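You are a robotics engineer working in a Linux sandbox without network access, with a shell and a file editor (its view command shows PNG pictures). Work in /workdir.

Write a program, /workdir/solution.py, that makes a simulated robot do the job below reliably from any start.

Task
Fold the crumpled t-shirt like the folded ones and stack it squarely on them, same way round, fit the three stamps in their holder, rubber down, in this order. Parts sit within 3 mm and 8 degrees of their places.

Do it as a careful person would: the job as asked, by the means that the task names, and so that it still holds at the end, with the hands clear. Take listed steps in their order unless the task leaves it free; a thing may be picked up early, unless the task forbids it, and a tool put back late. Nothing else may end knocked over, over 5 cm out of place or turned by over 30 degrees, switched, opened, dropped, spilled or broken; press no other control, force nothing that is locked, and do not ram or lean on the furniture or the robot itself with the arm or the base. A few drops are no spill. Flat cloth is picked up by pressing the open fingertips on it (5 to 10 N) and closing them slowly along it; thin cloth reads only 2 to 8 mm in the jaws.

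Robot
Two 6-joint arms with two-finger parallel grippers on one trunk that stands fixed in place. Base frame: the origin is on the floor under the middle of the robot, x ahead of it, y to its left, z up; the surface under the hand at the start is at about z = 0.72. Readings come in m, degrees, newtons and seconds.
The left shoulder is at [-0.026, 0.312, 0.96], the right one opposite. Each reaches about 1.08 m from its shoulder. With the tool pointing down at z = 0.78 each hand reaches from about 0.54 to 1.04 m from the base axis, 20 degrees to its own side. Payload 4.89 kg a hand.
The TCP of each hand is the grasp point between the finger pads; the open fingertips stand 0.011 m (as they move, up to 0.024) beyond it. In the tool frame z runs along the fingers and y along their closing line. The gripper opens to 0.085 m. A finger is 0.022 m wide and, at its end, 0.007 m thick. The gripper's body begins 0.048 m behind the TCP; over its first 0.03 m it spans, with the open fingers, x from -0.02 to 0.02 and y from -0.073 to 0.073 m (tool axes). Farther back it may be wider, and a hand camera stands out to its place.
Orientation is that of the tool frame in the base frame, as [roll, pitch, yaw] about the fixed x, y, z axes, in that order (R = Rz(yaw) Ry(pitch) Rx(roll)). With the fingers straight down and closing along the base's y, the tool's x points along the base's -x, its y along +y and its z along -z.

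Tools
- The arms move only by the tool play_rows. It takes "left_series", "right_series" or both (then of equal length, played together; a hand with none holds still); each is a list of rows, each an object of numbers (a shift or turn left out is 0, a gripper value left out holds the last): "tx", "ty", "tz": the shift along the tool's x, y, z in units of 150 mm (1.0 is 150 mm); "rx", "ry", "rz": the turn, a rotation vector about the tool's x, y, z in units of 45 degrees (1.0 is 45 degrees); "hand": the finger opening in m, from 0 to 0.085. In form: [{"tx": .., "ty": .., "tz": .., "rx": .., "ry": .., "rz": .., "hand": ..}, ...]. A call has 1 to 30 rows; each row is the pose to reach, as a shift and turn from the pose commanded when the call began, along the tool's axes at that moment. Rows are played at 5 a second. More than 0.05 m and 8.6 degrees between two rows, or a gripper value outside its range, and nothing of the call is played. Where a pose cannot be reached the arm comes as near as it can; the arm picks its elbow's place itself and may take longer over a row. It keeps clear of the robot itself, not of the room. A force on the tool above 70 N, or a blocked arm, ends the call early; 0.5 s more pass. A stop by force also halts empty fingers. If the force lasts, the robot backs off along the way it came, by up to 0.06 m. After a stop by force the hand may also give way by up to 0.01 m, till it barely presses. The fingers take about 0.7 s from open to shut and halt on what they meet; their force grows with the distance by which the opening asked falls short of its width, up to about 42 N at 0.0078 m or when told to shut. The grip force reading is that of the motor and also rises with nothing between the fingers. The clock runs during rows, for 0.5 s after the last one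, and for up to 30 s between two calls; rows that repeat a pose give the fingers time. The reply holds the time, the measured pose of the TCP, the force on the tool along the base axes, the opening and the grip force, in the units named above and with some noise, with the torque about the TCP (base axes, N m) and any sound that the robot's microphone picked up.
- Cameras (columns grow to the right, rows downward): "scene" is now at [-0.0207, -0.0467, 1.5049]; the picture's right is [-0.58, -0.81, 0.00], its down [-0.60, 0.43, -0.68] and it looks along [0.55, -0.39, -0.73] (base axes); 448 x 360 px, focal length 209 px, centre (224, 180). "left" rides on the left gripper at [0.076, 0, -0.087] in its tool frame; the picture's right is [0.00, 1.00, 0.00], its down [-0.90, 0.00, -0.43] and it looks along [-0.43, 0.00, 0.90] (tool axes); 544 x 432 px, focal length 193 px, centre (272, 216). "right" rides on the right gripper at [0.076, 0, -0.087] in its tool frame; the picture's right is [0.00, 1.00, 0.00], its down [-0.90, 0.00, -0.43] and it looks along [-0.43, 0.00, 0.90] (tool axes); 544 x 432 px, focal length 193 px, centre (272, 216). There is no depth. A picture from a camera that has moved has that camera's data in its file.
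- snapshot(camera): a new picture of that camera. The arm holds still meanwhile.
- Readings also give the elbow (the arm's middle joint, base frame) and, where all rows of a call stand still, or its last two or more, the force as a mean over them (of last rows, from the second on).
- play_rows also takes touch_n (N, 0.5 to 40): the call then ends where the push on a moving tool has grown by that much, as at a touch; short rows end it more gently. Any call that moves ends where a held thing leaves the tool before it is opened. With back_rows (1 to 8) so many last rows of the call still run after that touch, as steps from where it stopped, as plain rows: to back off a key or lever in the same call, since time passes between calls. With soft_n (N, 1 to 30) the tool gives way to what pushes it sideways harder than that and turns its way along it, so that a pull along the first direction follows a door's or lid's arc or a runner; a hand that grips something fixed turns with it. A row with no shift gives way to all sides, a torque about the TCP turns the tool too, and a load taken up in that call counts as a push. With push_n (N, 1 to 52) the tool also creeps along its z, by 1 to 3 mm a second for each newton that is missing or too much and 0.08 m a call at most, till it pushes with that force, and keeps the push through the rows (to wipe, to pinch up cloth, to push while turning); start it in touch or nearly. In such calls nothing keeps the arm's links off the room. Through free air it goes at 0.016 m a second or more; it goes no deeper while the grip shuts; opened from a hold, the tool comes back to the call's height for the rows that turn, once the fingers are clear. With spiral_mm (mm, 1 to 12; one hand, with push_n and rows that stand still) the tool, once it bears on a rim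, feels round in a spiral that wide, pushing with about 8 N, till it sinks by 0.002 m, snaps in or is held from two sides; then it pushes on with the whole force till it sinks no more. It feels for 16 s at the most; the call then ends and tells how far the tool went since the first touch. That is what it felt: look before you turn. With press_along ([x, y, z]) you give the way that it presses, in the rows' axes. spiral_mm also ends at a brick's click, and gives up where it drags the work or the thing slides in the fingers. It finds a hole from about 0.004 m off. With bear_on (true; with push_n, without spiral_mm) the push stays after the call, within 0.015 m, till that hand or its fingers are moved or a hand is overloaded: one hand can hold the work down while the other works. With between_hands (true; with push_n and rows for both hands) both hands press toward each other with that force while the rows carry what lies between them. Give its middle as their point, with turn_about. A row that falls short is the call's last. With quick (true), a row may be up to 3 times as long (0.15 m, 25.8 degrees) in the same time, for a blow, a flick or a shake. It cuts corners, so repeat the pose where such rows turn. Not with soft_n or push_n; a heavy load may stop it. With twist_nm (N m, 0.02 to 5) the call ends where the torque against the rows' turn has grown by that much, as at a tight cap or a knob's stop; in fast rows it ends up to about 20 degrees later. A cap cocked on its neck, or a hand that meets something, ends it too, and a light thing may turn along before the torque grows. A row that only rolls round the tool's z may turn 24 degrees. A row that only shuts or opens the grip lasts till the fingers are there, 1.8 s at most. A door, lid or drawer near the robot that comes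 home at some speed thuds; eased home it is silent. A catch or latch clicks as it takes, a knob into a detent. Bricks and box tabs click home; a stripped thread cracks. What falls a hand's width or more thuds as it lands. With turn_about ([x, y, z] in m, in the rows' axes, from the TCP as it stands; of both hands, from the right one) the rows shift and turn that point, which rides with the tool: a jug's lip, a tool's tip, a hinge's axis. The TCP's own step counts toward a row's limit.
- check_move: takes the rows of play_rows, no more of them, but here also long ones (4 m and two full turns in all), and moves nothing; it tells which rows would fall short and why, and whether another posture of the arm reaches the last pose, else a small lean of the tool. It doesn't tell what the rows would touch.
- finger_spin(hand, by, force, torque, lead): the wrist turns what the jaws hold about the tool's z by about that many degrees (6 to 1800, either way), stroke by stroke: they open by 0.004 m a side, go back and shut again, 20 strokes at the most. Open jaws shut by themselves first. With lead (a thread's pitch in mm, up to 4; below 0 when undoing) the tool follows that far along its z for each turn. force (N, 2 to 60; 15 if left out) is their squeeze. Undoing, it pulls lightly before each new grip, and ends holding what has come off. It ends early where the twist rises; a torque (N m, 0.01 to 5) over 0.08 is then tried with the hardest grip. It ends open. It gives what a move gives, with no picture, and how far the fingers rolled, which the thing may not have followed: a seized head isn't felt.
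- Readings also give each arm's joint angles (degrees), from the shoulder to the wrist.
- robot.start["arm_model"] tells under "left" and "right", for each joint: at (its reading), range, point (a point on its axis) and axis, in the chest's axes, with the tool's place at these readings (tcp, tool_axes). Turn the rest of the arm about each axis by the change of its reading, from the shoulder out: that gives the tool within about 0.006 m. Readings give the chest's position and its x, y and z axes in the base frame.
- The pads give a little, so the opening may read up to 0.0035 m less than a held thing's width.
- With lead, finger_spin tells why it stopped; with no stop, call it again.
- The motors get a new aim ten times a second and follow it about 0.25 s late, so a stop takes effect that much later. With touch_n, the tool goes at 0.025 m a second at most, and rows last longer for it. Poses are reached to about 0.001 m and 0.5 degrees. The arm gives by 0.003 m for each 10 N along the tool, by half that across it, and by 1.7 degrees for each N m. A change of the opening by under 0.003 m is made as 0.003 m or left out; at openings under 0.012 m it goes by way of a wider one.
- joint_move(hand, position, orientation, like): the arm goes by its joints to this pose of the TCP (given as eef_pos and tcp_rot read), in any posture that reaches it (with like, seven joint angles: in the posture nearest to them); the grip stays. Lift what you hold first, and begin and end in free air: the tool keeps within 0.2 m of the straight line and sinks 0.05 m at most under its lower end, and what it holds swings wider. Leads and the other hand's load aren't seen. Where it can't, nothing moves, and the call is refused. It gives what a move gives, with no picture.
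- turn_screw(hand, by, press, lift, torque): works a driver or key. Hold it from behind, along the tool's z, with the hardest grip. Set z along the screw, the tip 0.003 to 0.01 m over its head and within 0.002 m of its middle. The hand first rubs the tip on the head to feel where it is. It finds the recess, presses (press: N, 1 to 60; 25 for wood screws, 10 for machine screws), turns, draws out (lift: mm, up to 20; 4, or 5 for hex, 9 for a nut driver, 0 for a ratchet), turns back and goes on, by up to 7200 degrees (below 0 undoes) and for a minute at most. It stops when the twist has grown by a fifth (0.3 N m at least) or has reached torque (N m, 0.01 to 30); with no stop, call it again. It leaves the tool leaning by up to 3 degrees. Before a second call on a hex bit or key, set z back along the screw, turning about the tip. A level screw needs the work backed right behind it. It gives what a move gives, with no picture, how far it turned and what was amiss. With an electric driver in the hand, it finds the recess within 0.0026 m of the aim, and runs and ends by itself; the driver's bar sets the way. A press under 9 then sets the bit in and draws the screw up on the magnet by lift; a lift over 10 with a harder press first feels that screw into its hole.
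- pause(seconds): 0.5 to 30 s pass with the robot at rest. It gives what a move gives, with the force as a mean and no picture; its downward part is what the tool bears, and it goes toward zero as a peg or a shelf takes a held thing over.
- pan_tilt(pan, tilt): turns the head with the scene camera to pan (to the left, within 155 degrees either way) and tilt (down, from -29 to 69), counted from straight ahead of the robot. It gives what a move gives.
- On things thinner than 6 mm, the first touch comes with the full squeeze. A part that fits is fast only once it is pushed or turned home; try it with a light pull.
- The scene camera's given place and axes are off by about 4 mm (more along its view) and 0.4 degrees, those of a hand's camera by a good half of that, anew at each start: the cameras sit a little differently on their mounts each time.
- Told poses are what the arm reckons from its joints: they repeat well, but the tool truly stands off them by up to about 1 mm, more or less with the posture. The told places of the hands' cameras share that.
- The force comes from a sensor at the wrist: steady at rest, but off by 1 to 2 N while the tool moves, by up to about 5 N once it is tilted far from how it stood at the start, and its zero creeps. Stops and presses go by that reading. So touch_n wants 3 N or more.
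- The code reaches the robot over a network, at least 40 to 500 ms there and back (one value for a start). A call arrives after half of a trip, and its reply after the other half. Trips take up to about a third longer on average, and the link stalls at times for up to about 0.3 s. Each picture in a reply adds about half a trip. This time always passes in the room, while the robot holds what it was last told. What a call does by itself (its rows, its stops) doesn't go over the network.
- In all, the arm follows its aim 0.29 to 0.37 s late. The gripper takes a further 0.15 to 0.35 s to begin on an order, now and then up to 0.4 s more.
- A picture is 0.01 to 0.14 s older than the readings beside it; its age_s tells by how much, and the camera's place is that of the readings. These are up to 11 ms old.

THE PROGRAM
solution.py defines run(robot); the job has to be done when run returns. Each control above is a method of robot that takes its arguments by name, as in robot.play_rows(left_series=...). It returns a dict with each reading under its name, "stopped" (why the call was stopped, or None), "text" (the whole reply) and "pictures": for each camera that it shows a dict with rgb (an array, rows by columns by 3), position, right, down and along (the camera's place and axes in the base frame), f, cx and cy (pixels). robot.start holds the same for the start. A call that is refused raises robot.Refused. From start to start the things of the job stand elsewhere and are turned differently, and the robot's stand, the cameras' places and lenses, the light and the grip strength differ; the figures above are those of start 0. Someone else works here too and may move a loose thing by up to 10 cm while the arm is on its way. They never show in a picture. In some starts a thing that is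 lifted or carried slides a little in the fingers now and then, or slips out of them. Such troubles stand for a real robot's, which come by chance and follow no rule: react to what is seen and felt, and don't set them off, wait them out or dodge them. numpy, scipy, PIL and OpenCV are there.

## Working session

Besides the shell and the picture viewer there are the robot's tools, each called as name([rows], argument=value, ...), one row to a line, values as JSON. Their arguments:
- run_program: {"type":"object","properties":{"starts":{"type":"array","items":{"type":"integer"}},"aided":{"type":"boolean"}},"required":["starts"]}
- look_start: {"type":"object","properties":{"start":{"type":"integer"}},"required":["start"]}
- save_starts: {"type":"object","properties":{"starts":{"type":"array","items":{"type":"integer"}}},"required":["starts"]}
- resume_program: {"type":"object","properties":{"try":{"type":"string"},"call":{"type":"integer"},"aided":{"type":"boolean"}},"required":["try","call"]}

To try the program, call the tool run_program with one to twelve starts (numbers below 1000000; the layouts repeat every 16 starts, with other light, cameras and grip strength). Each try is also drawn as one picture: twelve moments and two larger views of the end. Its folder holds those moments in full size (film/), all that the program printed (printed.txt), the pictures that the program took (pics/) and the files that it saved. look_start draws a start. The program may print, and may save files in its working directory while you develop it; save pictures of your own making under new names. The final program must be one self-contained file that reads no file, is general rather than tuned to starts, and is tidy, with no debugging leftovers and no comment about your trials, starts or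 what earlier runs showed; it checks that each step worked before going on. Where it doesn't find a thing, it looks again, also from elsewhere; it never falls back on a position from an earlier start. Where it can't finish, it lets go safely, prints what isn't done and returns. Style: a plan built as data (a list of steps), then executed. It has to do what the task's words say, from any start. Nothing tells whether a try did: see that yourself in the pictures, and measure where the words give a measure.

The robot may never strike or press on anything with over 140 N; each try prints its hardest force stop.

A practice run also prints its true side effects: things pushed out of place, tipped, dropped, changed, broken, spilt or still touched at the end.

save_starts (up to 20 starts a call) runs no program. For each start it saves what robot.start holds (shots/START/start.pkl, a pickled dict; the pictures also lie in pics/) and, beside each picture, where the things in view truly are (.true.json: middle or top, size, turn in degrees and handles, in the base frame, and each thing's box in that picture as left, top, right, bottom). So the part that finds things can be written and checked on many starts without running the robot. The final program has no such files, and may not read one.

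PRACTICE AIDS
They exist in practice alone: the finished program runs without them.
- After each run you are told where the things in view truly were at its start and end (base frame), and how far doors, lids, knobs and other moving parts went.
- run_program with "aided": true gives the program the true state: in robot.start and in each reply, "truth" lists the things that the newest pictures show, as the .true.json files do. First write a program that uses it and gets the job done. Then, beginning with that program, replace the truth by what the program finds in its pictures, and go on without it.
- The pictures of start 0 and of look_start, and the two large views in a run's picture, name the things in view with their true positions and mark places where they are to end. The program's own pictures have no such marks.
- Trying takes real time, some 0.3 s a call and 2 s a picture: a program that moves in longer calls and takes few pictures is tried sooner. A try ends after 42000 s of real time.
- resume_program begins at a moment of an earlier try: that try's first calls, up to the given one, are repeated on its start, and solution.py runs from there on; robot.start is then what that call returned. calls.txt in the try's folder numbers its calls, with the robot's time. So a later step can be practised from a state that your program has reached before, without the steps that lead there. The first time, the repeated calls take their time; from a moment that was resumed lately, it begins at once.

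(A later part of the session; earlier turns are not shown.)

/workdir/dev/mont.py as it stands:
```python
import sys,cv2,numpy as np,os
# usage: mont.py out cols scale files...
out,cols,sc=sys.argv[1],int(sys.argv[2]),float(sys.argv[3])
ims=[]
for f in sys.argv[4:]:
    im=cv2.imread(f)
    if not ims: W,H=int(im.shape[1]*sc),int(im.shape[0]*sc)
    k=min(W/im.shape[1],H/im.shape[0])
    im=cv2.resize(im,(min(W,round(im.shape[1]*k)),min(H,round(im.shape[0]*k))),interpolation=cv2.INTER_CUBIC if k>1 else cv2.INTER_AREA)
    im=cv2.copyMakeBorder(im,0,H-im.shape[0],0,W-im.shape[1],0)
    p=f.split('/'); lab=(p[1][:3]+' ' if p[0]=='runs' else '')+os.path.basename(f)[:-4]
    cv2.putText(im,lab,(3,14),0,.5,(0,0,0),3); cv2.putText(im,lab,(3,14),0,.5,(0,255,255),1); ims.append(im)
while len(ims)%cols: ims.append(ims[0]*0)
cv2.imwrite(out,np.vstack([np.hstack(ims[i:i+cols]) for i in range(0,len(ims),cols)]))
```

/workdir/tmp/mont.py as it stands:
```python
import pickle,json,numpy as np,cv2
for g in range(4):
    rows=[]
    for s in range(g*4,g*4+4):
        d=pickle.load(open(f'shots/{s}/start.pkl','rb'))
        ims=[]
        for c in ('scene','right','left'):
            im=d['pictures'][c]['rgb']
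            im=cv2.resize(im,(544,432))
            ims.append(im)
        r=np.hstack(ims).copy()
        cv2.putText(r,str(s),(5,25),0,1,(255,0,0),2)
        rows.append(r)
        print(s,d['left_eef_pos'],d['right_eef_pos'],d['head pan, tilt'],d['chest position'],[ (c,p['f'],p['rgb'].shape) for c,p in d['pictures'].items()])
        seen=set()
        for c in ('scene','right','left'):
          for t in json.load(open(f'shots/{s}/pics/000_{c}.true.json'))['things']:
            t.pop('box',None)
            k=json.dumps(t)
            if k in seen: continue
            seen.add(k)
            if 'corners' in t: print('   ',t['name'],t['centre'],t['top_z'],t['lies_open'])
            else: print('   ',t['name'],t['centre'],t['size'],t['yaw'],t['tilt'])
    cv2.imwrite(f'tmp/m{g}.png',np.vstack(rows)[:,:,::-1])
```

run_program(starts=[1,2,8,11,12,14], aided=true)

```text
start 1: the program ran to its end; ended at 43 s after 26 calls; force stops 0; side effects: none; picture: runs/005_start1/film.png
truly, at the start (base frame, m): blue t-shirt middle [0.362, -0.058, 0.755], its own corners (two of the hem, then the upper outer ends) [[0.321, -0.079, 0.723], [0.362, -0.072, 0.721], [0.43, -0.11, 0.721], [0.308, 0.031, 0.721]], the middle of its top edge [0.407, -0.027, 0.727], 21% lying open; square stamp middle [0.479, 0.431, 0.736], turned 176.0 degrees; round stamp middle [0.515, 0.659, 0.736], turned -97.0 degrees; oblong stamp middle [0.515, 0.524, 0.736], turned 156.0 degrees; folded blue t-shirt middle [0.333, 0.603, 0.751], turned -89.0 degrees; folded blue t-shirt middle [0.344, 0.596, 0.73], turned -91.0 degrees; gift crate leaflet middle [0.641, -0.33, 0.853], turned 90.0 degrees; short divider middle [0.83, -0.175, 0.751], turned 180.0 degrees
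truly, at the end (base frame, m): blue t-shirt middle [0.411, 0.384, 0.747], its own corners (two of the hem, then the upper outer ends) [[0.415, 0.465, 0.722], [0.364, 0.316, 0.722], [0.362, 0.371, 0.721], [0.264, 0.414, 0.73]], the middle of its top edge [0.497, 0.426, 0.793], 28% lying open; round stamp middle [0.515, 0.659, 0.736], turned -97.0 degrees; oblong stamp middle [0.515, 0.524, 0.736], turned 156.0 degrees; folded blue t-shirt middle [0.333, 0.603, 0.751], turned -89.0 degrees; folded blue t-shirt middle [0.344, 0.596, 0.73], turned -91.0 degrees; gift crate leaflet middle [0.641, -0.33, 0.853], turned 90.0 degrees

start 2: the program ran to its end; ended at 50 s after 26 calls; force stops 0; side effects: none; picture: runs/005_start2/film.png
truly, at the start (base frame, m): blue t-shirt middle [0.385, -0.039, 0.755], its own corners (two of the hem, then the upper outer ends) [[0.339, -0.042, 0.723], [0.379, -0.051, 0.721], [0.426, -0.114, 0.721], [0.372, 0.064, 0.721]], the middle of its top edge [0.439, -0.029, 0.726], 21% lying open; square stamp middle [0.56, 0.57, 0.736], turned -78.0 degrees; round stamp middle [0.568, 0.74, 0.736], turned -101.0 degrees; oblong stamp middle [0.68, 0.457, 0.736], turned 18.0 degrees; gift crate leaflet middle [0.691, -0.28, 0.853], turned 90.0 degrees; folded blue t-shirt middle [0.382, 0.668, 0.751], turned -86.0 degrees
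truly, at the end (base frame, m): blue t-shirt middle [0.344, 0.067, 0.729], its own corners (two of the hem, then the upper outer ends) [[0.378, 0.037, 0.722], [0.281, -0.199, 0.73], [0.547, -0.005, 0.721], [0.236, 0.247, 0.738]], the middle of its top edge [0.414, 0.214, 0.722], 59% lying open; square stamp middle [0.56, 0.57, 0.736], turned -78.0 degrees; round stamp middle [0.568, 0.74, 0.736], turned -101.0 degrees; oblong stamp middle [0.68, 0.457, 0.736], turned 18.0 degrees; gift crate leaflet middle [0.691, -0.28, 0.853], turned 90.0 degrees

start 8: the program ran to its end; ended at 56 s after 26 calls; force stops 0; side effects: none; picture: runs/005_start8/film.png
truly, at the start (base frame, m): blue t-shirt middle [0.392, -0.117, 0.755], its own corners (two of the hem, then the upper outer ends) [[0.348, -0.132, 0.723], [0.39, -0.13, 0.721], [0.451, -0.178, 0.721], [0.351, -0.021, 0.721]], the middle of its top edge [0.441, -0.092, 0.727], 21% lying open; square stamp middle [0.592, 0.339, 0.736], turned -30.0 degrees; round stamp middle [0.564, 0.628, 0.736], turned -96.0 degrees; oblong stamp middle [0.552, 0.505, 0.736], turned -2.0 degrees; folded blue t-shirt middle [0.378, 0.56, 0.751], turned -87.0 degrees; folded blue t-shirt middle [0.39, 0.553, 0.73], turned -90.0 degrees
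truly, at the end (base frame, m): blue t-shirt middle [0.437, 0.39, 0.748], its own corners (two of the hem, then the upper outer ends) [[0.416, 0.389, 0.741], [0.449, 0.375, 0.724], [0.489, 0.309, 0.725], [0.309, 0.427, 0.729]], the middle of its top edge [0.528, 0.38, 0.735], 20% lying open; square stamp middle [0.592, 0.339, 0.736], turned -30.0 degrees; round stamp middle [0.564, 0.628, 0.736], turned -96.0 degrees; oblong stamp middle [0.552, 0.505, 0.736], turned -2.0 degrees; gift crate leaflet middle [0.691, -0.38, 0.853], turned 90.0 degrees; folded blue t-shirt middle [0.378, 0.56, 0.751], turned -87.0 degrees; folded blue t-shirt middle [0.39, 0.553, 0.73], turned -90.0 degrees

start 11: the program ran to its end; ended at 53 s after 26 calls; force stops 0; side effects: pt tee on the floor; picture: runs/005_start11/film.png
truly, at the start (base frame, m): blue t-shirt middle [0.424, -0.176, 0.755], its own corners (two of the hem, then the upper outer ends) [[0.379, -0.186, 0.723], [0.421, -0.189, 0.721], [0.477, -0.243, 0.721], [0.394, -0.076, 0.721]], the middle of its top edge [0.476, -0.156, 0.726], 21% lying open; square stamp middle [0.606, 0.388, 0.736], turned -104.0 degrees; round stamp middle [0.565, 0.624, 0.736], turned -83.0 degrees; oblong stamp middle [0.572, 0.698, 0.736], turned 159.0 degrees; folded blue t-shirt middle [0.38, 0.557, 0.751], turned -90.0 degrees; folded blue t-shirt middle [0.391, 0.549, 0.73], turned -92.0 degrees
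truly, at the end (base frame, m): blue t-shirt middle [0.265, 0.039, 0.022], its own corners (two of the hem, then the upper outer ends) [[0.404, -0.079, 0.002], [0.257, -0.182, 0.005], [0.195, 0.05, 0.073], [0.267, 0.167, 0.001]], the middle of its top edge [0.209, 0.172, 0.024], 47% lying open; square stamp middle [0.606, 0.388, 0.736], turned -104.0 degrees; round stamp middle [0.565, 0.624, 0.736], turned -83.0 degrees; oblong stamp middle [0.572, 0.698, 0.736], turned 159.0 degrees; gift crate leaflet middle [0.691, -0.38, 0.853], turned 90.0 degrees; folded blue t-shirt middle [0.38, 0.557, 0.751], turned -90.0 degrees; folded blue t-shirt middle [0.391, 0.549, 0.73], turned -92.0 degrees

start 12: the program ran to its end; ended at 45 s after 26 calls; force stops 0; side effects: none; picture: runs/005_start12/film.png
truly, at the start (base frame, m): blue t-shirt middle [0.462, -0.009, 0.755], its own corners (two of the hem, then the upper outer ends) [[0.416, -0.017, 0.723], [0.458, -0.021, 0.721], [0.512, -0.078, 0.721], [0.436, 0.092, 0.721]], the middle of its top edge [0.514, 0.009, 0.727], 20% lying open; square stamp middle [0.504, 0.436, 0.736], turned 160.0 degrees; round stamp middle [0.575, 0.737, 0.736], turned -90.0 degrees; oblong stamp middle [0.585, 0.549, 0.736], turned 137.0 degrees; folded blue t-shirt middle [0.383, 0.653, 0.751], turned -89.0 degrees; folded blue t-shirt middle [0.394, 0.646, 0.73], turned -91.0 degrees; gift crate leaflet middle [0.691, -0.28, 0.853], turned 90.0 degrees
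truly, at the end (base frame, m): blue t-shirt middle [0.304, 0.036, 0.735], its own corners (two of the hem, then the upper outer ends) [[0.375, 0.043, 0.722], [0.276, -0.149, 0.722], [0.331, -0.145, 0.727], [0.265, 0.288, 0.721]], the middle of its top edge [0.383, 0.081, 0.744], 37% lying open; square stamp middle [0.504, 0.436, 0.736], turned 160.0 degrees; round stamp middle [0.575, 0.737, 0.736], turned -90.0 degrees; oblong stamp middle [0.585, 0.549, 0.736], turned 137.0 degrees; gift crate leaflet middle [0.691, -0.28, 0.853], turned 90.0 degrees

start 14: the program ran to its end; ended at 37 s after 26 calls; force stops 0; side effects: pt tee is still touched; picture: runs/005_start14/film.png
truly, at the start (base frame, m): blue t-shirt middle [0.41, -0.075, 0.755], its own corners (two of the hem, then the upper outer ends) [[0.364, -0.077, 0.723], [0.404, -0.087, 0.721], [0.45, -0.151, 0.721], [0.398, 0.028, 0.721]], the middle of its top edge [0.464, -0.065, 0.726], 21% lying open; square stamp middle [0.532, 0.336, 0.736], turned -26.0 degrees; round stamp middle [0.512, 0.667, 0.736], turned -88.0 degrees; oblong stamp middle [0.52, 0.607, 0.736], turned 100.0 degrees; folded blue t-shirt middle [0.33, 0.577, 0.751], turned -86.0 degrees; folded blue t-shirt middle [0.344, 0.572, 0.73], turned -89.0 degrees; gift crate leaflet middle [0.641, -0.33, 0.853], turned 90.0 degrees
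truly, at the end (base frame, m): blue t-shirt middle [0.258, -0.159, 0.745], its own corners (two of the hem, then the upper outer ends) [[0.192, 0.008, 0.729], [0.388, -0.077, 0.722], [0.214, -0.237, 0.721], [0.202, -0.119, 0.727]], the middle of its top edge [0.302, -0.195, 0.725], 29% lying open; square stamp middle [0.532, 0.336, 0.736], turned -26.0 degrees; round stamp middle [0.512, 0.667, 0.736], turned -88.0 degrees; oblong stamp middle [0.52, 0.607, 0.736], turned 100.0 degrees; folded blue t-shirt middle [0.33, 0.577, 0.751], turned -86.0 degrees; folded blue t-shirt middle [0.344, 0.572, 0.73], turned -89.0 degrees; gift crate leaflet middle [0.641, -0.33, 0.853], turned 90.0 degrees
```

```bash
cd /workdir; cat runs/005_start1/log.txt; ls runs/005_start1/pics/*.png
```

```text
1 pan_tilt {'pan': 0, 'tilt': 50} real 4 t 1.4 None
2 play_rows {'left_series': 6, 'right_series': 6, 'quick': True} real 6 t 3.5 None ('l', [0.3598, 0.2497, 1.0001], [0.1, 0.0, 0.1], 0.0851, 0.1) ('r', [0.42, -0.4203, 1.15], [1.5, 1.1, 0.1], 0.0851, 0.0)
3 play_rows {'left_series': 8, 'quick': True} real 35 t 6.0 None ('l', [0.319, 0.014, 0.7468], [0.1, -0.2, 0.2], 0.0403, 0.0)
4 play_rows {'left_series': 6, 'push_n': 7} real 132 t 9.6 None ('l', [0.3186, 0.0133, 0.7461], [-0.9, -1.2, 6.1], 0.0031, 30.0)
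   sync left [0.3184 0.0139 0.7463]
5 snapshot {'camera': 'left'} real 5 t None None
6 play_rows {'left_series': 11, 'quick': True} real 94 t 13.3 None ('l', [0.3568, -0.0513, 1.4059], [0.1, 0.0, -0.5], 0.0031, 30.9)
      ['left hand out of reach, approached as far as the arm can: row 11 (row 11: joint 3 at its end (1 is at the shoulder); short by 0.011 m and 0.0 degrees)']
7 snapshot {'camera': 'right'} real 6 t None None
8 snapshot {'camera': 'scene'} real 5 t None None
9 snapshot {'camera': 'left'} real 6 t None None
  SHIRT [[0.385, -0.028, 1.051], [0.34, -0.085, 0.906], [0.401, -0.091, 0.95], [0.348, -0.034, 1.38]] [0.385, -0.008, 1.185] 0.14 1.399
hang 0.5139999999999999
10 play_rows {'left_series': 16, 'right_series': 16, 'quick': True} real 42 t 15.9 None ('l', [0.3557, -0.2224, 1.28], [0.2, 0.2, -0.1], 0.0031, 30.3) ('r', [0.4038, -0.6117, 1.1496], [0.7, 0.1, -0.3], 0.0851, 0.0)
      ['left hand out of reach, approached as far as the arm can: row 5 (row 5: joint 3 at its end (1 is at the shoulder); short by 0.024 m and 0.0 degrees)']
   sync left [0.36   0.2083 0.82  ]
   sync right [ 0.4  -0.65  1.15]
11 snapshot {'camera': 'scene'} real 4 t None None
  SHIRT [[0.388, -0.174, 0.929], [0.313, -0.2, 0.783], [0.392, -0.222, 0.823], [0.347, -0.205, 1.254]] [0.391, -0.167, 1.064] 0.15 1.273
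12 play_rows {'right_series': 4, 'quick': True} real 37 t 17.7 None ('r', [0.4086, -0.2807, 1.105], [0.1, -0.2, -0.4], 0.0851, 0.1)
      ['right hand out of reach, approached as far as the arm can: row 4 (row 4: the arm would meet the other arm; short by 0.051 m and 0.0 degrees)']
   sync right [ 0.41 -0.23  1.1 ]
13 snapshot {'camera': 'right'} real 4 t None None
14 play_rows {'right_series': 8, 'quick': True} real 64 t 20.4 None ('r', [0.3847, -0.2525, 0.7467], [-0.1, 0.1, 0.1], 0.0403, 0.0)
15 play_rows {'right_series': 6, 'push_n': 7} real 237 t 28.0 None ('r', [0.3843, -0.2523, 0.7438], [-3.6, 0.1, 7.3], 0.0, 0.4)
   sync right [ 0.3837 -0.2531  0.7463]
16 snapshot {'camera': 'right'} real 6 t None None
17 play_rows {'left_series': 8, 'right_series': 8, 'quick': True} real 87 t 31.1 None ('l', [0.3624, 0.3179, 1.1489], [0.3, -0.2, 0.0], 0.0031, 30.4) ('r', [0.3583, -0.2209, 1.1484], [0.1, 0.2, -0.8], 0.0, 1.3)
18 play_rows {'left_series': 11, 'right_series': 11, 'touch_n': 4} real 169 t 35.9 None ('l', [0.3634, 0.4184, 1.1493], [-0.1, -0.2, -0.6], 0.0031, 31.0) ('r', [0.3593, -0.3209, 1.1485], [-0.1, 0.3, -0.2], 0.0, 0.2)
19 snapshot {'camera': 'scene'} real 7 t None None
20 snapshot {'camera': 'right'} real 9 t None None
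21 snapshot {'camera': 'left'} real 11 t None None
  SHIRT [[0.369, 0.46, 0.793], [0.363, 0.316, 0.722], [0.361, 0.371, 0.721], [0.354, 0.436, 1.124]] [0.404, 0.47, 0.928] 0.17 1.142
22 play_rows {'left_series': 10, 'right_series': 10, 'quick': True} real 116 t 39.2 None ('l', [0.2997, 0.4129, 0.8367], [0.5, -0.3, 0.4], 0.0031, 30.6) ('r', [0.2866, -0.3169, 0.8257], [0.1, -0.2, 0.2], 0.0, 1.0)
      ["left hand out of reach, approached as far as the arm can: row 9 (row 9: the arm would meet the robot's body; short by 0.03 m and 0.0 degrees)", "right hand out of reach, approached as far as the arm can: row 9 (row 9: the arm would meet the robot's body; short by 0.017 m and 0.0 degrees)"]
   sync left [0.24   0.4134 0.77  ]
   sync right [ 0.24   -0.3159  0.77  ]
23 play_rows {'left_series': 1, 'right_series': 1} real 60 t 40.8 None ('l', [0.2997, 0.413, 0.8367], [0.3, -0.4, 0.3], 0.0496, 0.1) ('r', [0.2865, -0.3169, 0.8257], [0.3, -0.2, 0.3], 0.0501, 0.1)
24 play_rows {'left_series': 6, 'right_series': 6, 'quick': True} real 17 t 42.1 None ('l', [0.2685, 0.4133, 0.8696], [0.2, 0.4, -0.2], 0.0496, 0.0) ('r', [0.2396, -0.3158, 0.8999], [0.0, 0.1, -0.5], 0.0501, 0.1)
      ["left hand out of reach, approached as far as the arm can: row 2 (row 2: the arm would meet the robot's body; short by 0.042 m and 0.0 degrees)"]
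   sync left [0.45 0.45 1.15]
   sync right [ 0.5  -0.3   1.15]
25 snapshot {'camera': 'scene'} real 2 t None None
26 snapshot {'camera': 'right'} real 2 t None None
  SHIRT [[0.415, 0.465, 0.722], [0.364, 0.316, 0.722], [0.362, 0.371, 0.721], [0.264, 0.414, 0.73]] [0.497, 0.426, 0.793] 0.28 0.817
runs/005_start1/pics/000_left.png
runs/005_start1/pics/000_right.png
runs/005_start1/pics/000_scene.png
runs/005_start1/pics/006_left.png
runs/005_start1/pics/009_right.png
runs/005_start1/pics/010_scene.png
runs/005_start1/pics/011_left.png
runs/005_start1/pics/013_scene.png
runs/005_start1/pics/015_right.png
runs/005_start1/pics/019_right.png
runs/005_start1/pics/023_scene.png
runs/005_start1/pics/024_right.png
runs/005_start1/pics/025_left.png
runs/005_start1/pics/030_scene.png
runs/005_start1/pics/031_right.png
```

```bash
cd /workdir; for s in 2 8 11 12 14; do echo == $s; grep -E "^(4|6|15|17|18) |SHIRT|reach" runs/005_start$s/log.txt | sed -e 's/play_rows//; s/_series//g; s/hand out of reach, approached as far as the arm can//g' | cut -c1-260; done; f=""; for s in 2 11 12; do a=($(ls runs/005_start$s/pics/*.png)); f="$f ${a[3]} ${a[4]} ${a[8]} ${a[10]}"; done; python3 dev/mont.py tmp/a.png 4 .9 $f
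```

```text
== 2
4  {'left': 6, 'push_n': 7} real 140 t 10.2 None ('l', [0.3738, 0.0584, 0.7464], [0.4, -1.7, 7.3], 0.0044, 26.2)
6  {'left': 11, 'quick': True} real 112 t 14.2 None ('l', [0.408, -0.0013, 1.4133], [0.0, 0.2, -0.5], 0.0044, 25.8)
      ['left : row 11 (row 11: joint 3 at its end (1 is at the shoulder); short by 0.004 m and 0.0 degrees)']
  SHIRT [[0.395, 0.071, 1.069], [0.36, 0.021, 0.914], [0.446, -0.004, 0.935], [0.409, -0.001, 1.388]] [0.406, 0.054, 1.155] 0.13 1.402
  SHIRT [[0.408, 0.006, 0.722], [0.366, -0.199, 0.731], [0.451, -0.183, 0.721], [0.41, 0.251, 0.788]] [0.423, 0.029, 0.722] 0.36 0.802
15  {'right': 6, 'push_n': 7} real 355 t 34.4 None ('r', [0.3669, -0.1934, 0.7463], [1.1, 0.9, 4.3], 0.0032, 8.7)
17  {'left': 6, 'right': 6, 'quick': True} real 86 t 37.1 None ('l', [0.4092, 0.3247, 1.1432], [0.2, -0.4, -0.6], 0.0044, 25.8) ('r', [0.4106, -0.1248, 1.1467], [0.4, 0.1, -0.7], 0.0032, 8.4)
18  {'left': 10, 'right': 10, 'touch_n': 4} real 79 t 40.2 stopped in row 6 (right hand): the force on the tool changed by as much as was asked; the commanded pose now lies on the row's line, as far along as the tool got ('l', [0.409, 0.3697, 1.1438], [0.4, -3
  SHIRT [[0.368, 0.066, 0.972], [0.408, -0.171, 1.134], [0.457, -0.009, 0.859], [0.41, 0.371, 1.118]] [0.406, 0.222, 0.932] 0.26 1.144
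      ["left : row 10 (row 10: the arm would meet the robot's body; short by 0.043 m and 0.0 degrees)"]
  SHIRT [[0.378, 0.037, 0.722], [0.281, -0.199, 0.73], [0.547, -0.005, 0.721], [0.236, 0.247, 0.738]] [0.414, 0.214, 0.722] 0.59 0.766
== 8
4  {'left': 4} real 115 t 9.7 None ('l', [0.3589, -0.0391, 0.7463], [-0.9, 0.0, 4.8], 0.0031, 26.6)
6  {'left': 11, 'quick': True} real 106 t 14.1 None ('l', [0.4044, -0.0929, 1.3627], [-0.7, 0.3, -0.9], 0.0031, 26.3)
      ['left : row 11 (row 11: joint 3 at its end (1 is at the shoulder); short by 0.058 m and 0.0 degrees)']
  SHIRT [[0.445, -0.08, 1.012], [0.407, -0.082, 0.867], [0.426, -0.14, 0.904], [0.398, -0.076, 1.337]] [0.482, -0.081, 1.142] 0.13 1.355
      ['left : row 1 (row 1: joint 3 at its end (1 is at the shoulder); short by 0.032 m and 0.0 degrees)']
  SHIRT [[0.447, -0.1, 1.008], [0.404, -0.096, 0.862], [0.425, -0.16, 0.901], [0.398, -0.086, 1.333]] [0.483, -0.097, 1.138] 0.14 1.351
15  {'right': 4} real 847 t 40.5 None ('r', [0.4206, -0.1353, 0.7552], [-0.3, 2.5, 29.1], 0.072, 6.8)
17  {'left': 7, 'right': 7, 'quick': True} real 82 t 43.9 None ('l', [0.4105, 0.2998, 1.1502], [-0.2, -0.2, -0.5], 0.0029, 26.8) ('r', [0.4094, -0.2999, 1.1499], [-0.2, 0.8, 0.9], 0.0, 21.4)
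18  {'left': 11, 'right': 11, 'touch_n': 4} real 94 t 48.7 None ('l', [0.4107, 0.3995, 1.15], [0.0, -0.8, -0.7], 0.0029, 27.0) ('r', [0.4092, -0.3999, 1.1497], [-0.4, 0.9, 0.3], 0.0, 21.7)
  SHIRT [[0.4, 0.368, 0.779], [0.449, 0.375, 0.724], [0.488, 0.309, 0.728], [0.404, 0.417, 1.133]] [0.459, 0.424, 0.877] 0.14 1.147
      ["left : row 10 (row 10: the arm would meet the robot's body; short by 0.047 m and 0.0 degrees)", "right : row 10 (row 10: the arm would meet the robot's body; short by 0.047 m and 0.0 degrees)"]
  SHIRT [[0.416, 0.389, 0.741], [0.449, 0.375, 0.724], [0.489, 0.309, 0.725], [0.309, 0.427, 0.729]] [0.528, 0.38, 0.735] 0.2 0.801
== 11
4  {'left': 6, 'push_n': 7} real 452 t 19.7 None ('l', [0.4037, -0.1044, 0.7462], [-1.1, -1.0, 7.0], 0.0012, 34.7)
6  {'left': 11, 'quick': True} real 120 t 24.7 None ('l', [0.4076, -0.1006, 1.3562], [-0.4, 0.2, 0.2], 0.0012, 34.0)
      ['left : row 11 (row 11: joint 3 at its end (1 is at the shoulder); short by 0.061 m and 0.0 degrees)']
  SHIRT [[0.386, -0.026, 1.014], [0.378, -0.095, 0.865], [0.463, -0.126, 0.898], [0.386, -0.07, 1.324]] [0.385, -0.054, 1.12] 0.14 1.338
      ['left : row 1 (row 1: joint 3 at its end (1 is at the shoulder); short by 0.03 m and 0.0 degrees)']
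  SHIRT [[0.38, -0.033, 1.01], [0.374, -0.101, 0.861], [0.459, -0.129, 0.893], [0.386, -0.079, 1.32]] [0.38, -0.062, 1.116] 0.14 1.334
15  {'right': 6, 'push_n': 7} real 91 t 34.9 None ('r', [0.3885, -0.0599, 0.784], [-0.1, 0.5, 0.1], 0.0, 28.8)
17  {'left': 7, 'right': 7, 'quick': True} real 104 t 38.3 None ('l', [0.4097, 0.2849, 1.1496], [-0.4, -0.1, 0.6], 0.0, 23.1) ('r', [0.4098, -0.2854, 1.1506], [0.0, 0.6, -0.1], 0.0, 28.6)
18  {'left': 11, 'right': 11, 'touch_n': 4} real 149 t 43.2 None ('l', [0.4099, 0.3853, 1.1496], [-0.4, -0.4, 0.2], 0.0, 22.7) ('r', [0.4105, -0.3858, 1.1503], [-0.3, 0.7, -0.5], 0.0, 28.3)
  SHIRT [[0.404, -0.079, 0.002], [0.257, -0.182, 0.005], [0.195, 0.05, 0.073], [0.267, 0.167, 0.001]] [0.209, 0.172, 0.024] 0.47 0.08
      ["left : row 10 (row 10: the arm would meet the robot's body; short by 0.047 m and 0.0 degrees)", "right : row 10 (row 10: the arm would meet the robot's body; short by 0.044 m and 0.0 degrees)"]
  SHIRT [[0.404, -0.079, 0.002], [0.257, -0.182, 0.005], [0.195, 0.05, 0.073], [0.267, 0.167, 0.001]] [0.209, 0.172, 0.024] 0.47 0.08
== 12
4  {'left': 4} real 227 t 13.1 None ('l', [0.4386, 0.0867, 0.7468], [0.6, -1.4, 7.1], 0.0062, 5.5)
6  {'left': 11, 'quick': True} real 108 t 16.5 None ('l', [0.4106, 0.0013, 1.4132], [-0.1, 0.4, -0.9], 0.0043, 19.8)
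      ['left : row 11 (row 11: joint 3 at its end (1 is at the shoulder); short by 0.007 m and 0.0 degrees)']
  SHIRT [[0.395, 0.07, 1.058], [0.375, 0.058, 0.907], [0.44, 0.005, 0.925], [0.416, 0.003, 1.384]] [0.429, 0.067, 1.155] 0.13 1.399
  SHIRT [[0.413, 0.0, 0.721], [0.414, -0.186, 0.73], [0.459, -0.177, 0.721], [0.416, 0.26, 0.783]] [0.421, 0.046, 0.722] 0.37 0.798
15  {'right': 4} real 335 t 32.6 None ('r', [0.4153, -0.1805, 0.7479], [-0.8, 2.6, 8.7], 0.0047, 4.0)
17  {'left': 6, 'right': 6, 'quick': True} real 108 t 35.4 None ('l', [0.4111, 0.3225, 1.1427], [-0.1, -0.5, -0.5], 0.0043, 19.5) ('r', [0.4108, -0.1227, 1.15], [-0.5, 0.8, -0.4], 0.0043, 3.8)
18  {'left': 10, 'right': 10, 'touch_n': 4} real 50 t 37.1 stopped in row 3 (left hand): the force on the tool changed by as much as was asked; the commanded pose now lies on the row's line, as far along as the tool got ('l', [0.4098, 0.3393, 1.1423], [0.0, -3
  SHIRT [[0.374, 0.069, 0.907], [0.406, -0.142, 1.114], [0.451, -0.135, 1.101], [0.415, 0.34, 1.113]] [0.429, 0.104, 1.04] 0.29 1.139
      ["left : row 10 (row 10: the arm would meet the robot's body; short by 0.036 m and 0.0 degrees)"]
  SHIRT [[0.375, 0.043, 0.722], [0.276, -0.149, 0.722], [0.331, -0.145, 0.727], [0.265, 0.288, 0.721]] [0.383, 0.081, 0.744] 0.37 0.761
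== 14
4  {'left': 6, 'push_n': 7} real 132 t 9.9 None ('l', [0.3992, 0.0128, 0.7461], [-1.3, -1.8, 7.0], 0.0039, 32.8)
6  {'left': 11, 'quick': True} real 92 t 13.3 None ('l', [0.3576, -0.0697, 1.3946], [-0.1, 0.1, -1.0], 0.0039, 32.7)
      ['left : row 11 (row 11: joint 3 at its end (1 is at the shoulder); short by 0.022 m and 0.0 degrees)']
  SHIRT [[0.418, -0.094, 1.061], [0.362, -0.057, 0.912], [0.335, -0.118, 0.94], [0.358, -0.056, 1.37]] [0.427, -0.097, 1.172] 0.14 1.394
      ['left : row 3 (row 3: joint 3 at its end (1 is at the shoulder); short by 0.035 m and 0.0 degrees)']
  SHIRT [[0.416, -0.184, 1.003], [0.367, -0.194, 0.856], [0.349, -0.247, 0.887], [0.358, -0.142, 1.313]] [0.426, -0.182, 1.114] 0.14 1.337
15  {'right': 6, 'push_n': 7} real 105 t 23.1 None ('r', [0.3507, -0.2136, 0.7436], [0.8, 0.3, 0.5], 0.0, 28.3)
17  {'left': 8, 'right': 8, 'quick': True} real 79 t 26.0 None ('l', [0.3591, 0.3282, 1.1494], [-0.3, 0.2, -0.1], 0.0, 11.4) ('r', [0.3599, -0.2684, 1.1492], [-0.3, 0.8, 0.0], 0.0, 28.5)
18  {'left': 11, 'right': 11, 'touch_n': 4} real 129 t 30.8 None ('l', [0.3593, 0.4285, 1.1495], [-0.2, -0.3, 0.1], 0.0, 11.5) ('r', [0.3603, -0.3685, 1.1491], [0.0, 1.2, -0.5], 0.0, 28.1)
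  SHIRT [[0.192, 0.008, 0.729], [0.388, -0.077, 0.722], [0.214, -0.237, 0.721], [0.202, -0.119, 0.727]] [0.302, -0.195, 0.725] 0.29 0.815
      ["left : row 9 (row 9: the arm would meet the robot's body; short by 0.034 m and 0.0 degrees)", "right : row 9 (row 9: the arm would meet the robot's body; short by 0.027 m and 0.0 degrees)"]
      ["left : row 2 (row 2: the arm would meet the robot's body; short by 0.032 m and 0.0 degrees)", "right : row 2 (row 2: the arm would meet the robot's body; short by 0.03 m and 0.0 degrees)"]
  SHIRT [[0.192, 0.008, 0.729], [0.388, -0.077, 0.722], [0.214, -0.237, 0.721], [0.202, -0.119, 0.727]] [0.302, -0.195, 0.725] 0.29 0.815
```

View /workdir/tmp/a.png

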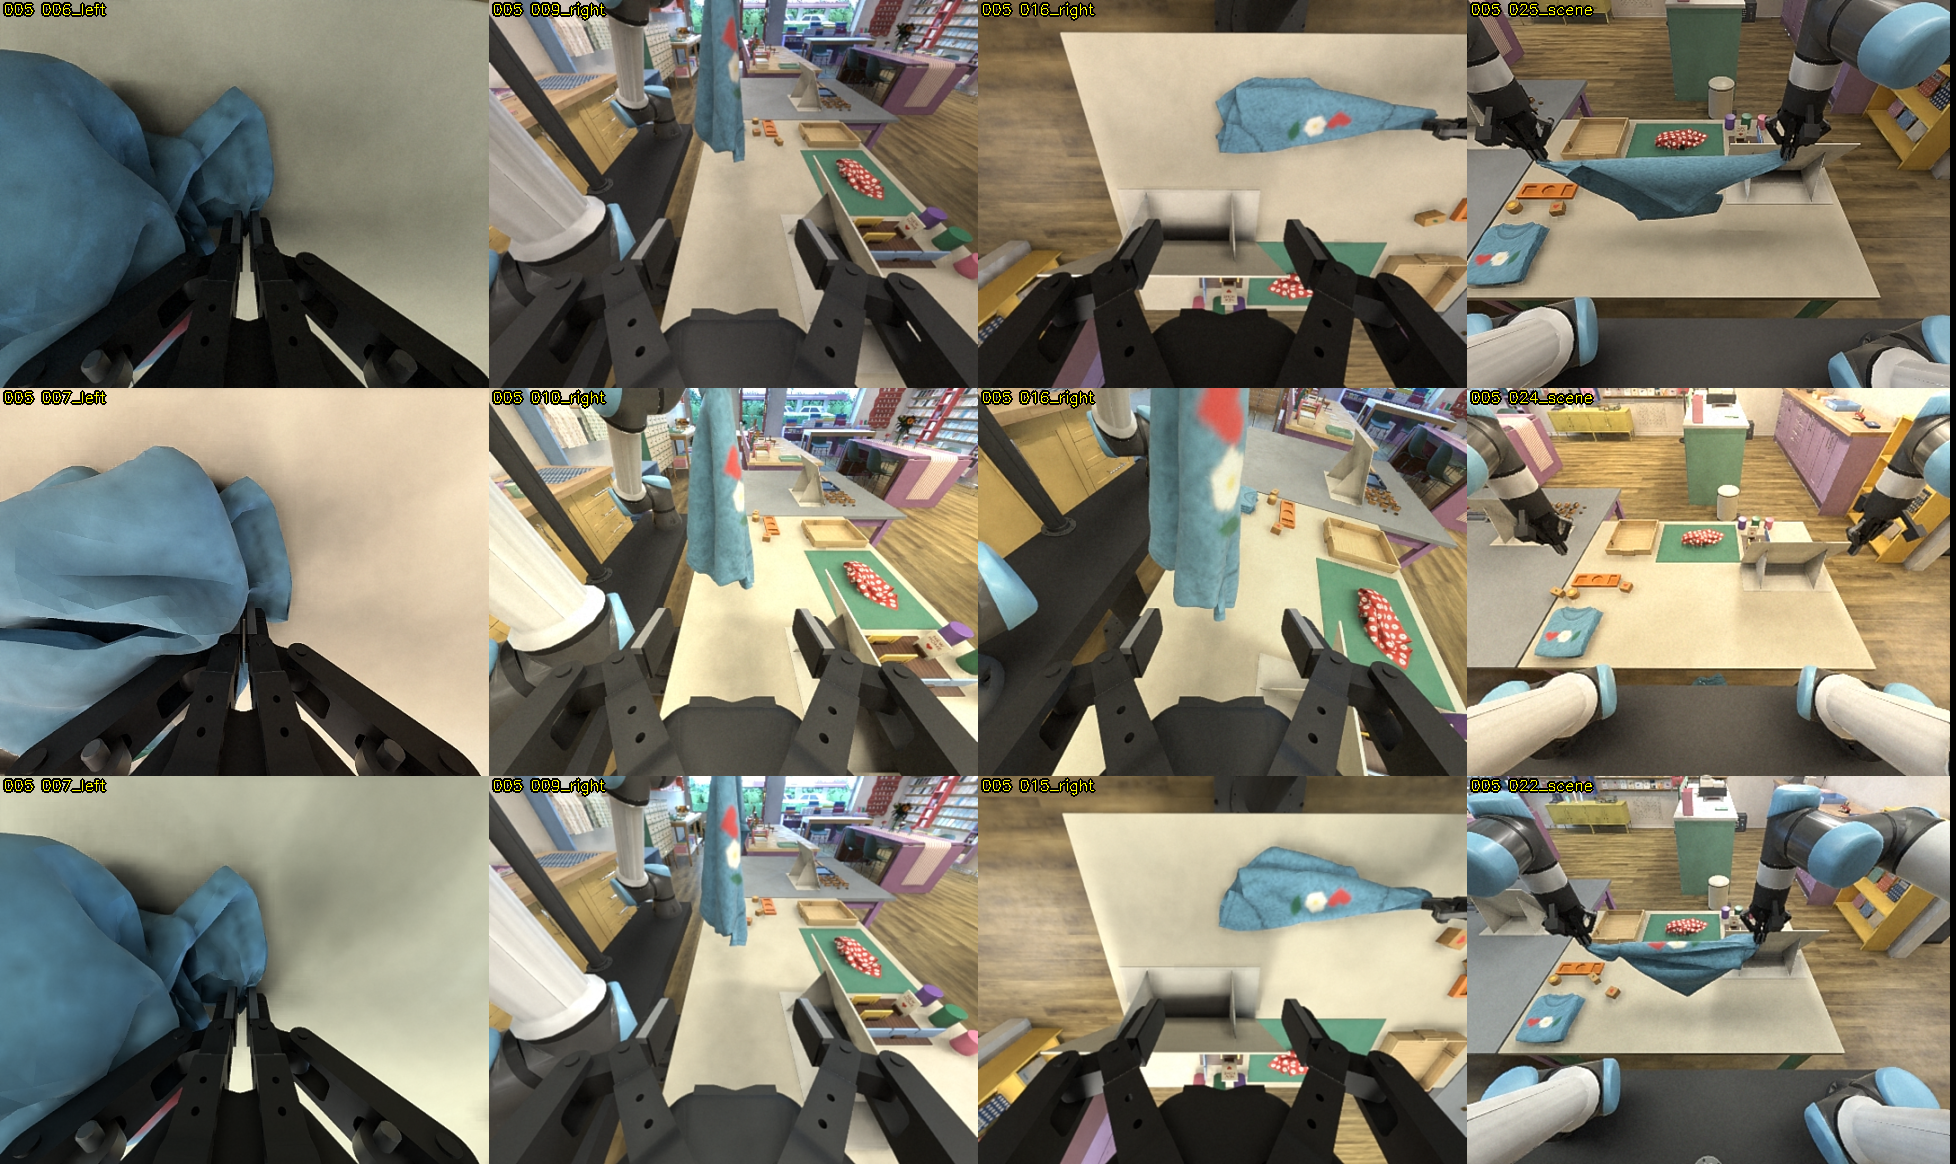

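```bash
cd /workdir; cat > dev/vw.py <<'E'
import cv2,json,glob,numpy as np,sys
def load(f):
    p={k:np.array(v) for k,v in json.load(open(f[:-4]+'.json')).items()}; p['rgb']=cv2.imread(f)[:,:,::-1].copy(); return p
def ortho(p,X,Y,z=.72):
    d=np.stack([X,Y,X*0+z],-1)-p['position']; w=d@p['along']; w=np.where(w>.01,w,1e-6)
    u=p['cx']+p['f']*(d@p['right'])/w-.5; v=p['cy']+p['f']*(d@p['down'])/w-.5
    return cv2.remap(p['rgb'],u.astype('f4'),v.astype('f4'),cv2.INTER_CUBIC)
def top(f,cx,cy,half=.32,n=480,z=.725):
    res=2*half/n
    X,Y=np.meshgrid(cx+half-np.arange(n)*res,cy+half-np.arange(n)*res,indexing='ij')
    im=ortho(load(f),X,Y,z).copy()
    for x in np.arange(0,1.4,.1):
        for y in np.arange(-1.2,1.2,.1): cv2.circle(im,(int((cy+half-y)/res),int((cx+half-x)/res)),2 if abs(y)<.01 or abs(x-.5)<.01 else 1,(255,0,255),-1)
    p=f.split('/'); cv2.putText(im,p[1]+' '+p[-1][:-4],(3,14),0,.5,(0,0,0),1)
    return im
def save(ims,cols,out='tmp/a.png'):
    ims=list(ims)
    while len(ims)%cols: ims.append(ims[0]*0)
    cv2.imwrite(out,np.vstack([np.hstack(ims[i:i+cols]) for i in range(0,len(ims),cols)])[:,:,::-1])
def pics(run,s): return sorted(glob.glob(f'runs/{run:03d}_start{s}/pics/*.png'))
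E
python3 - <<'E'
import sys; sys.path.insert(0,'dev')
from vw import *
save([top(pics(5,s)[i],.4,.03) for s in (2,12) for i in (8,-1,-2)],3)
E
```

```text
(no output)
```

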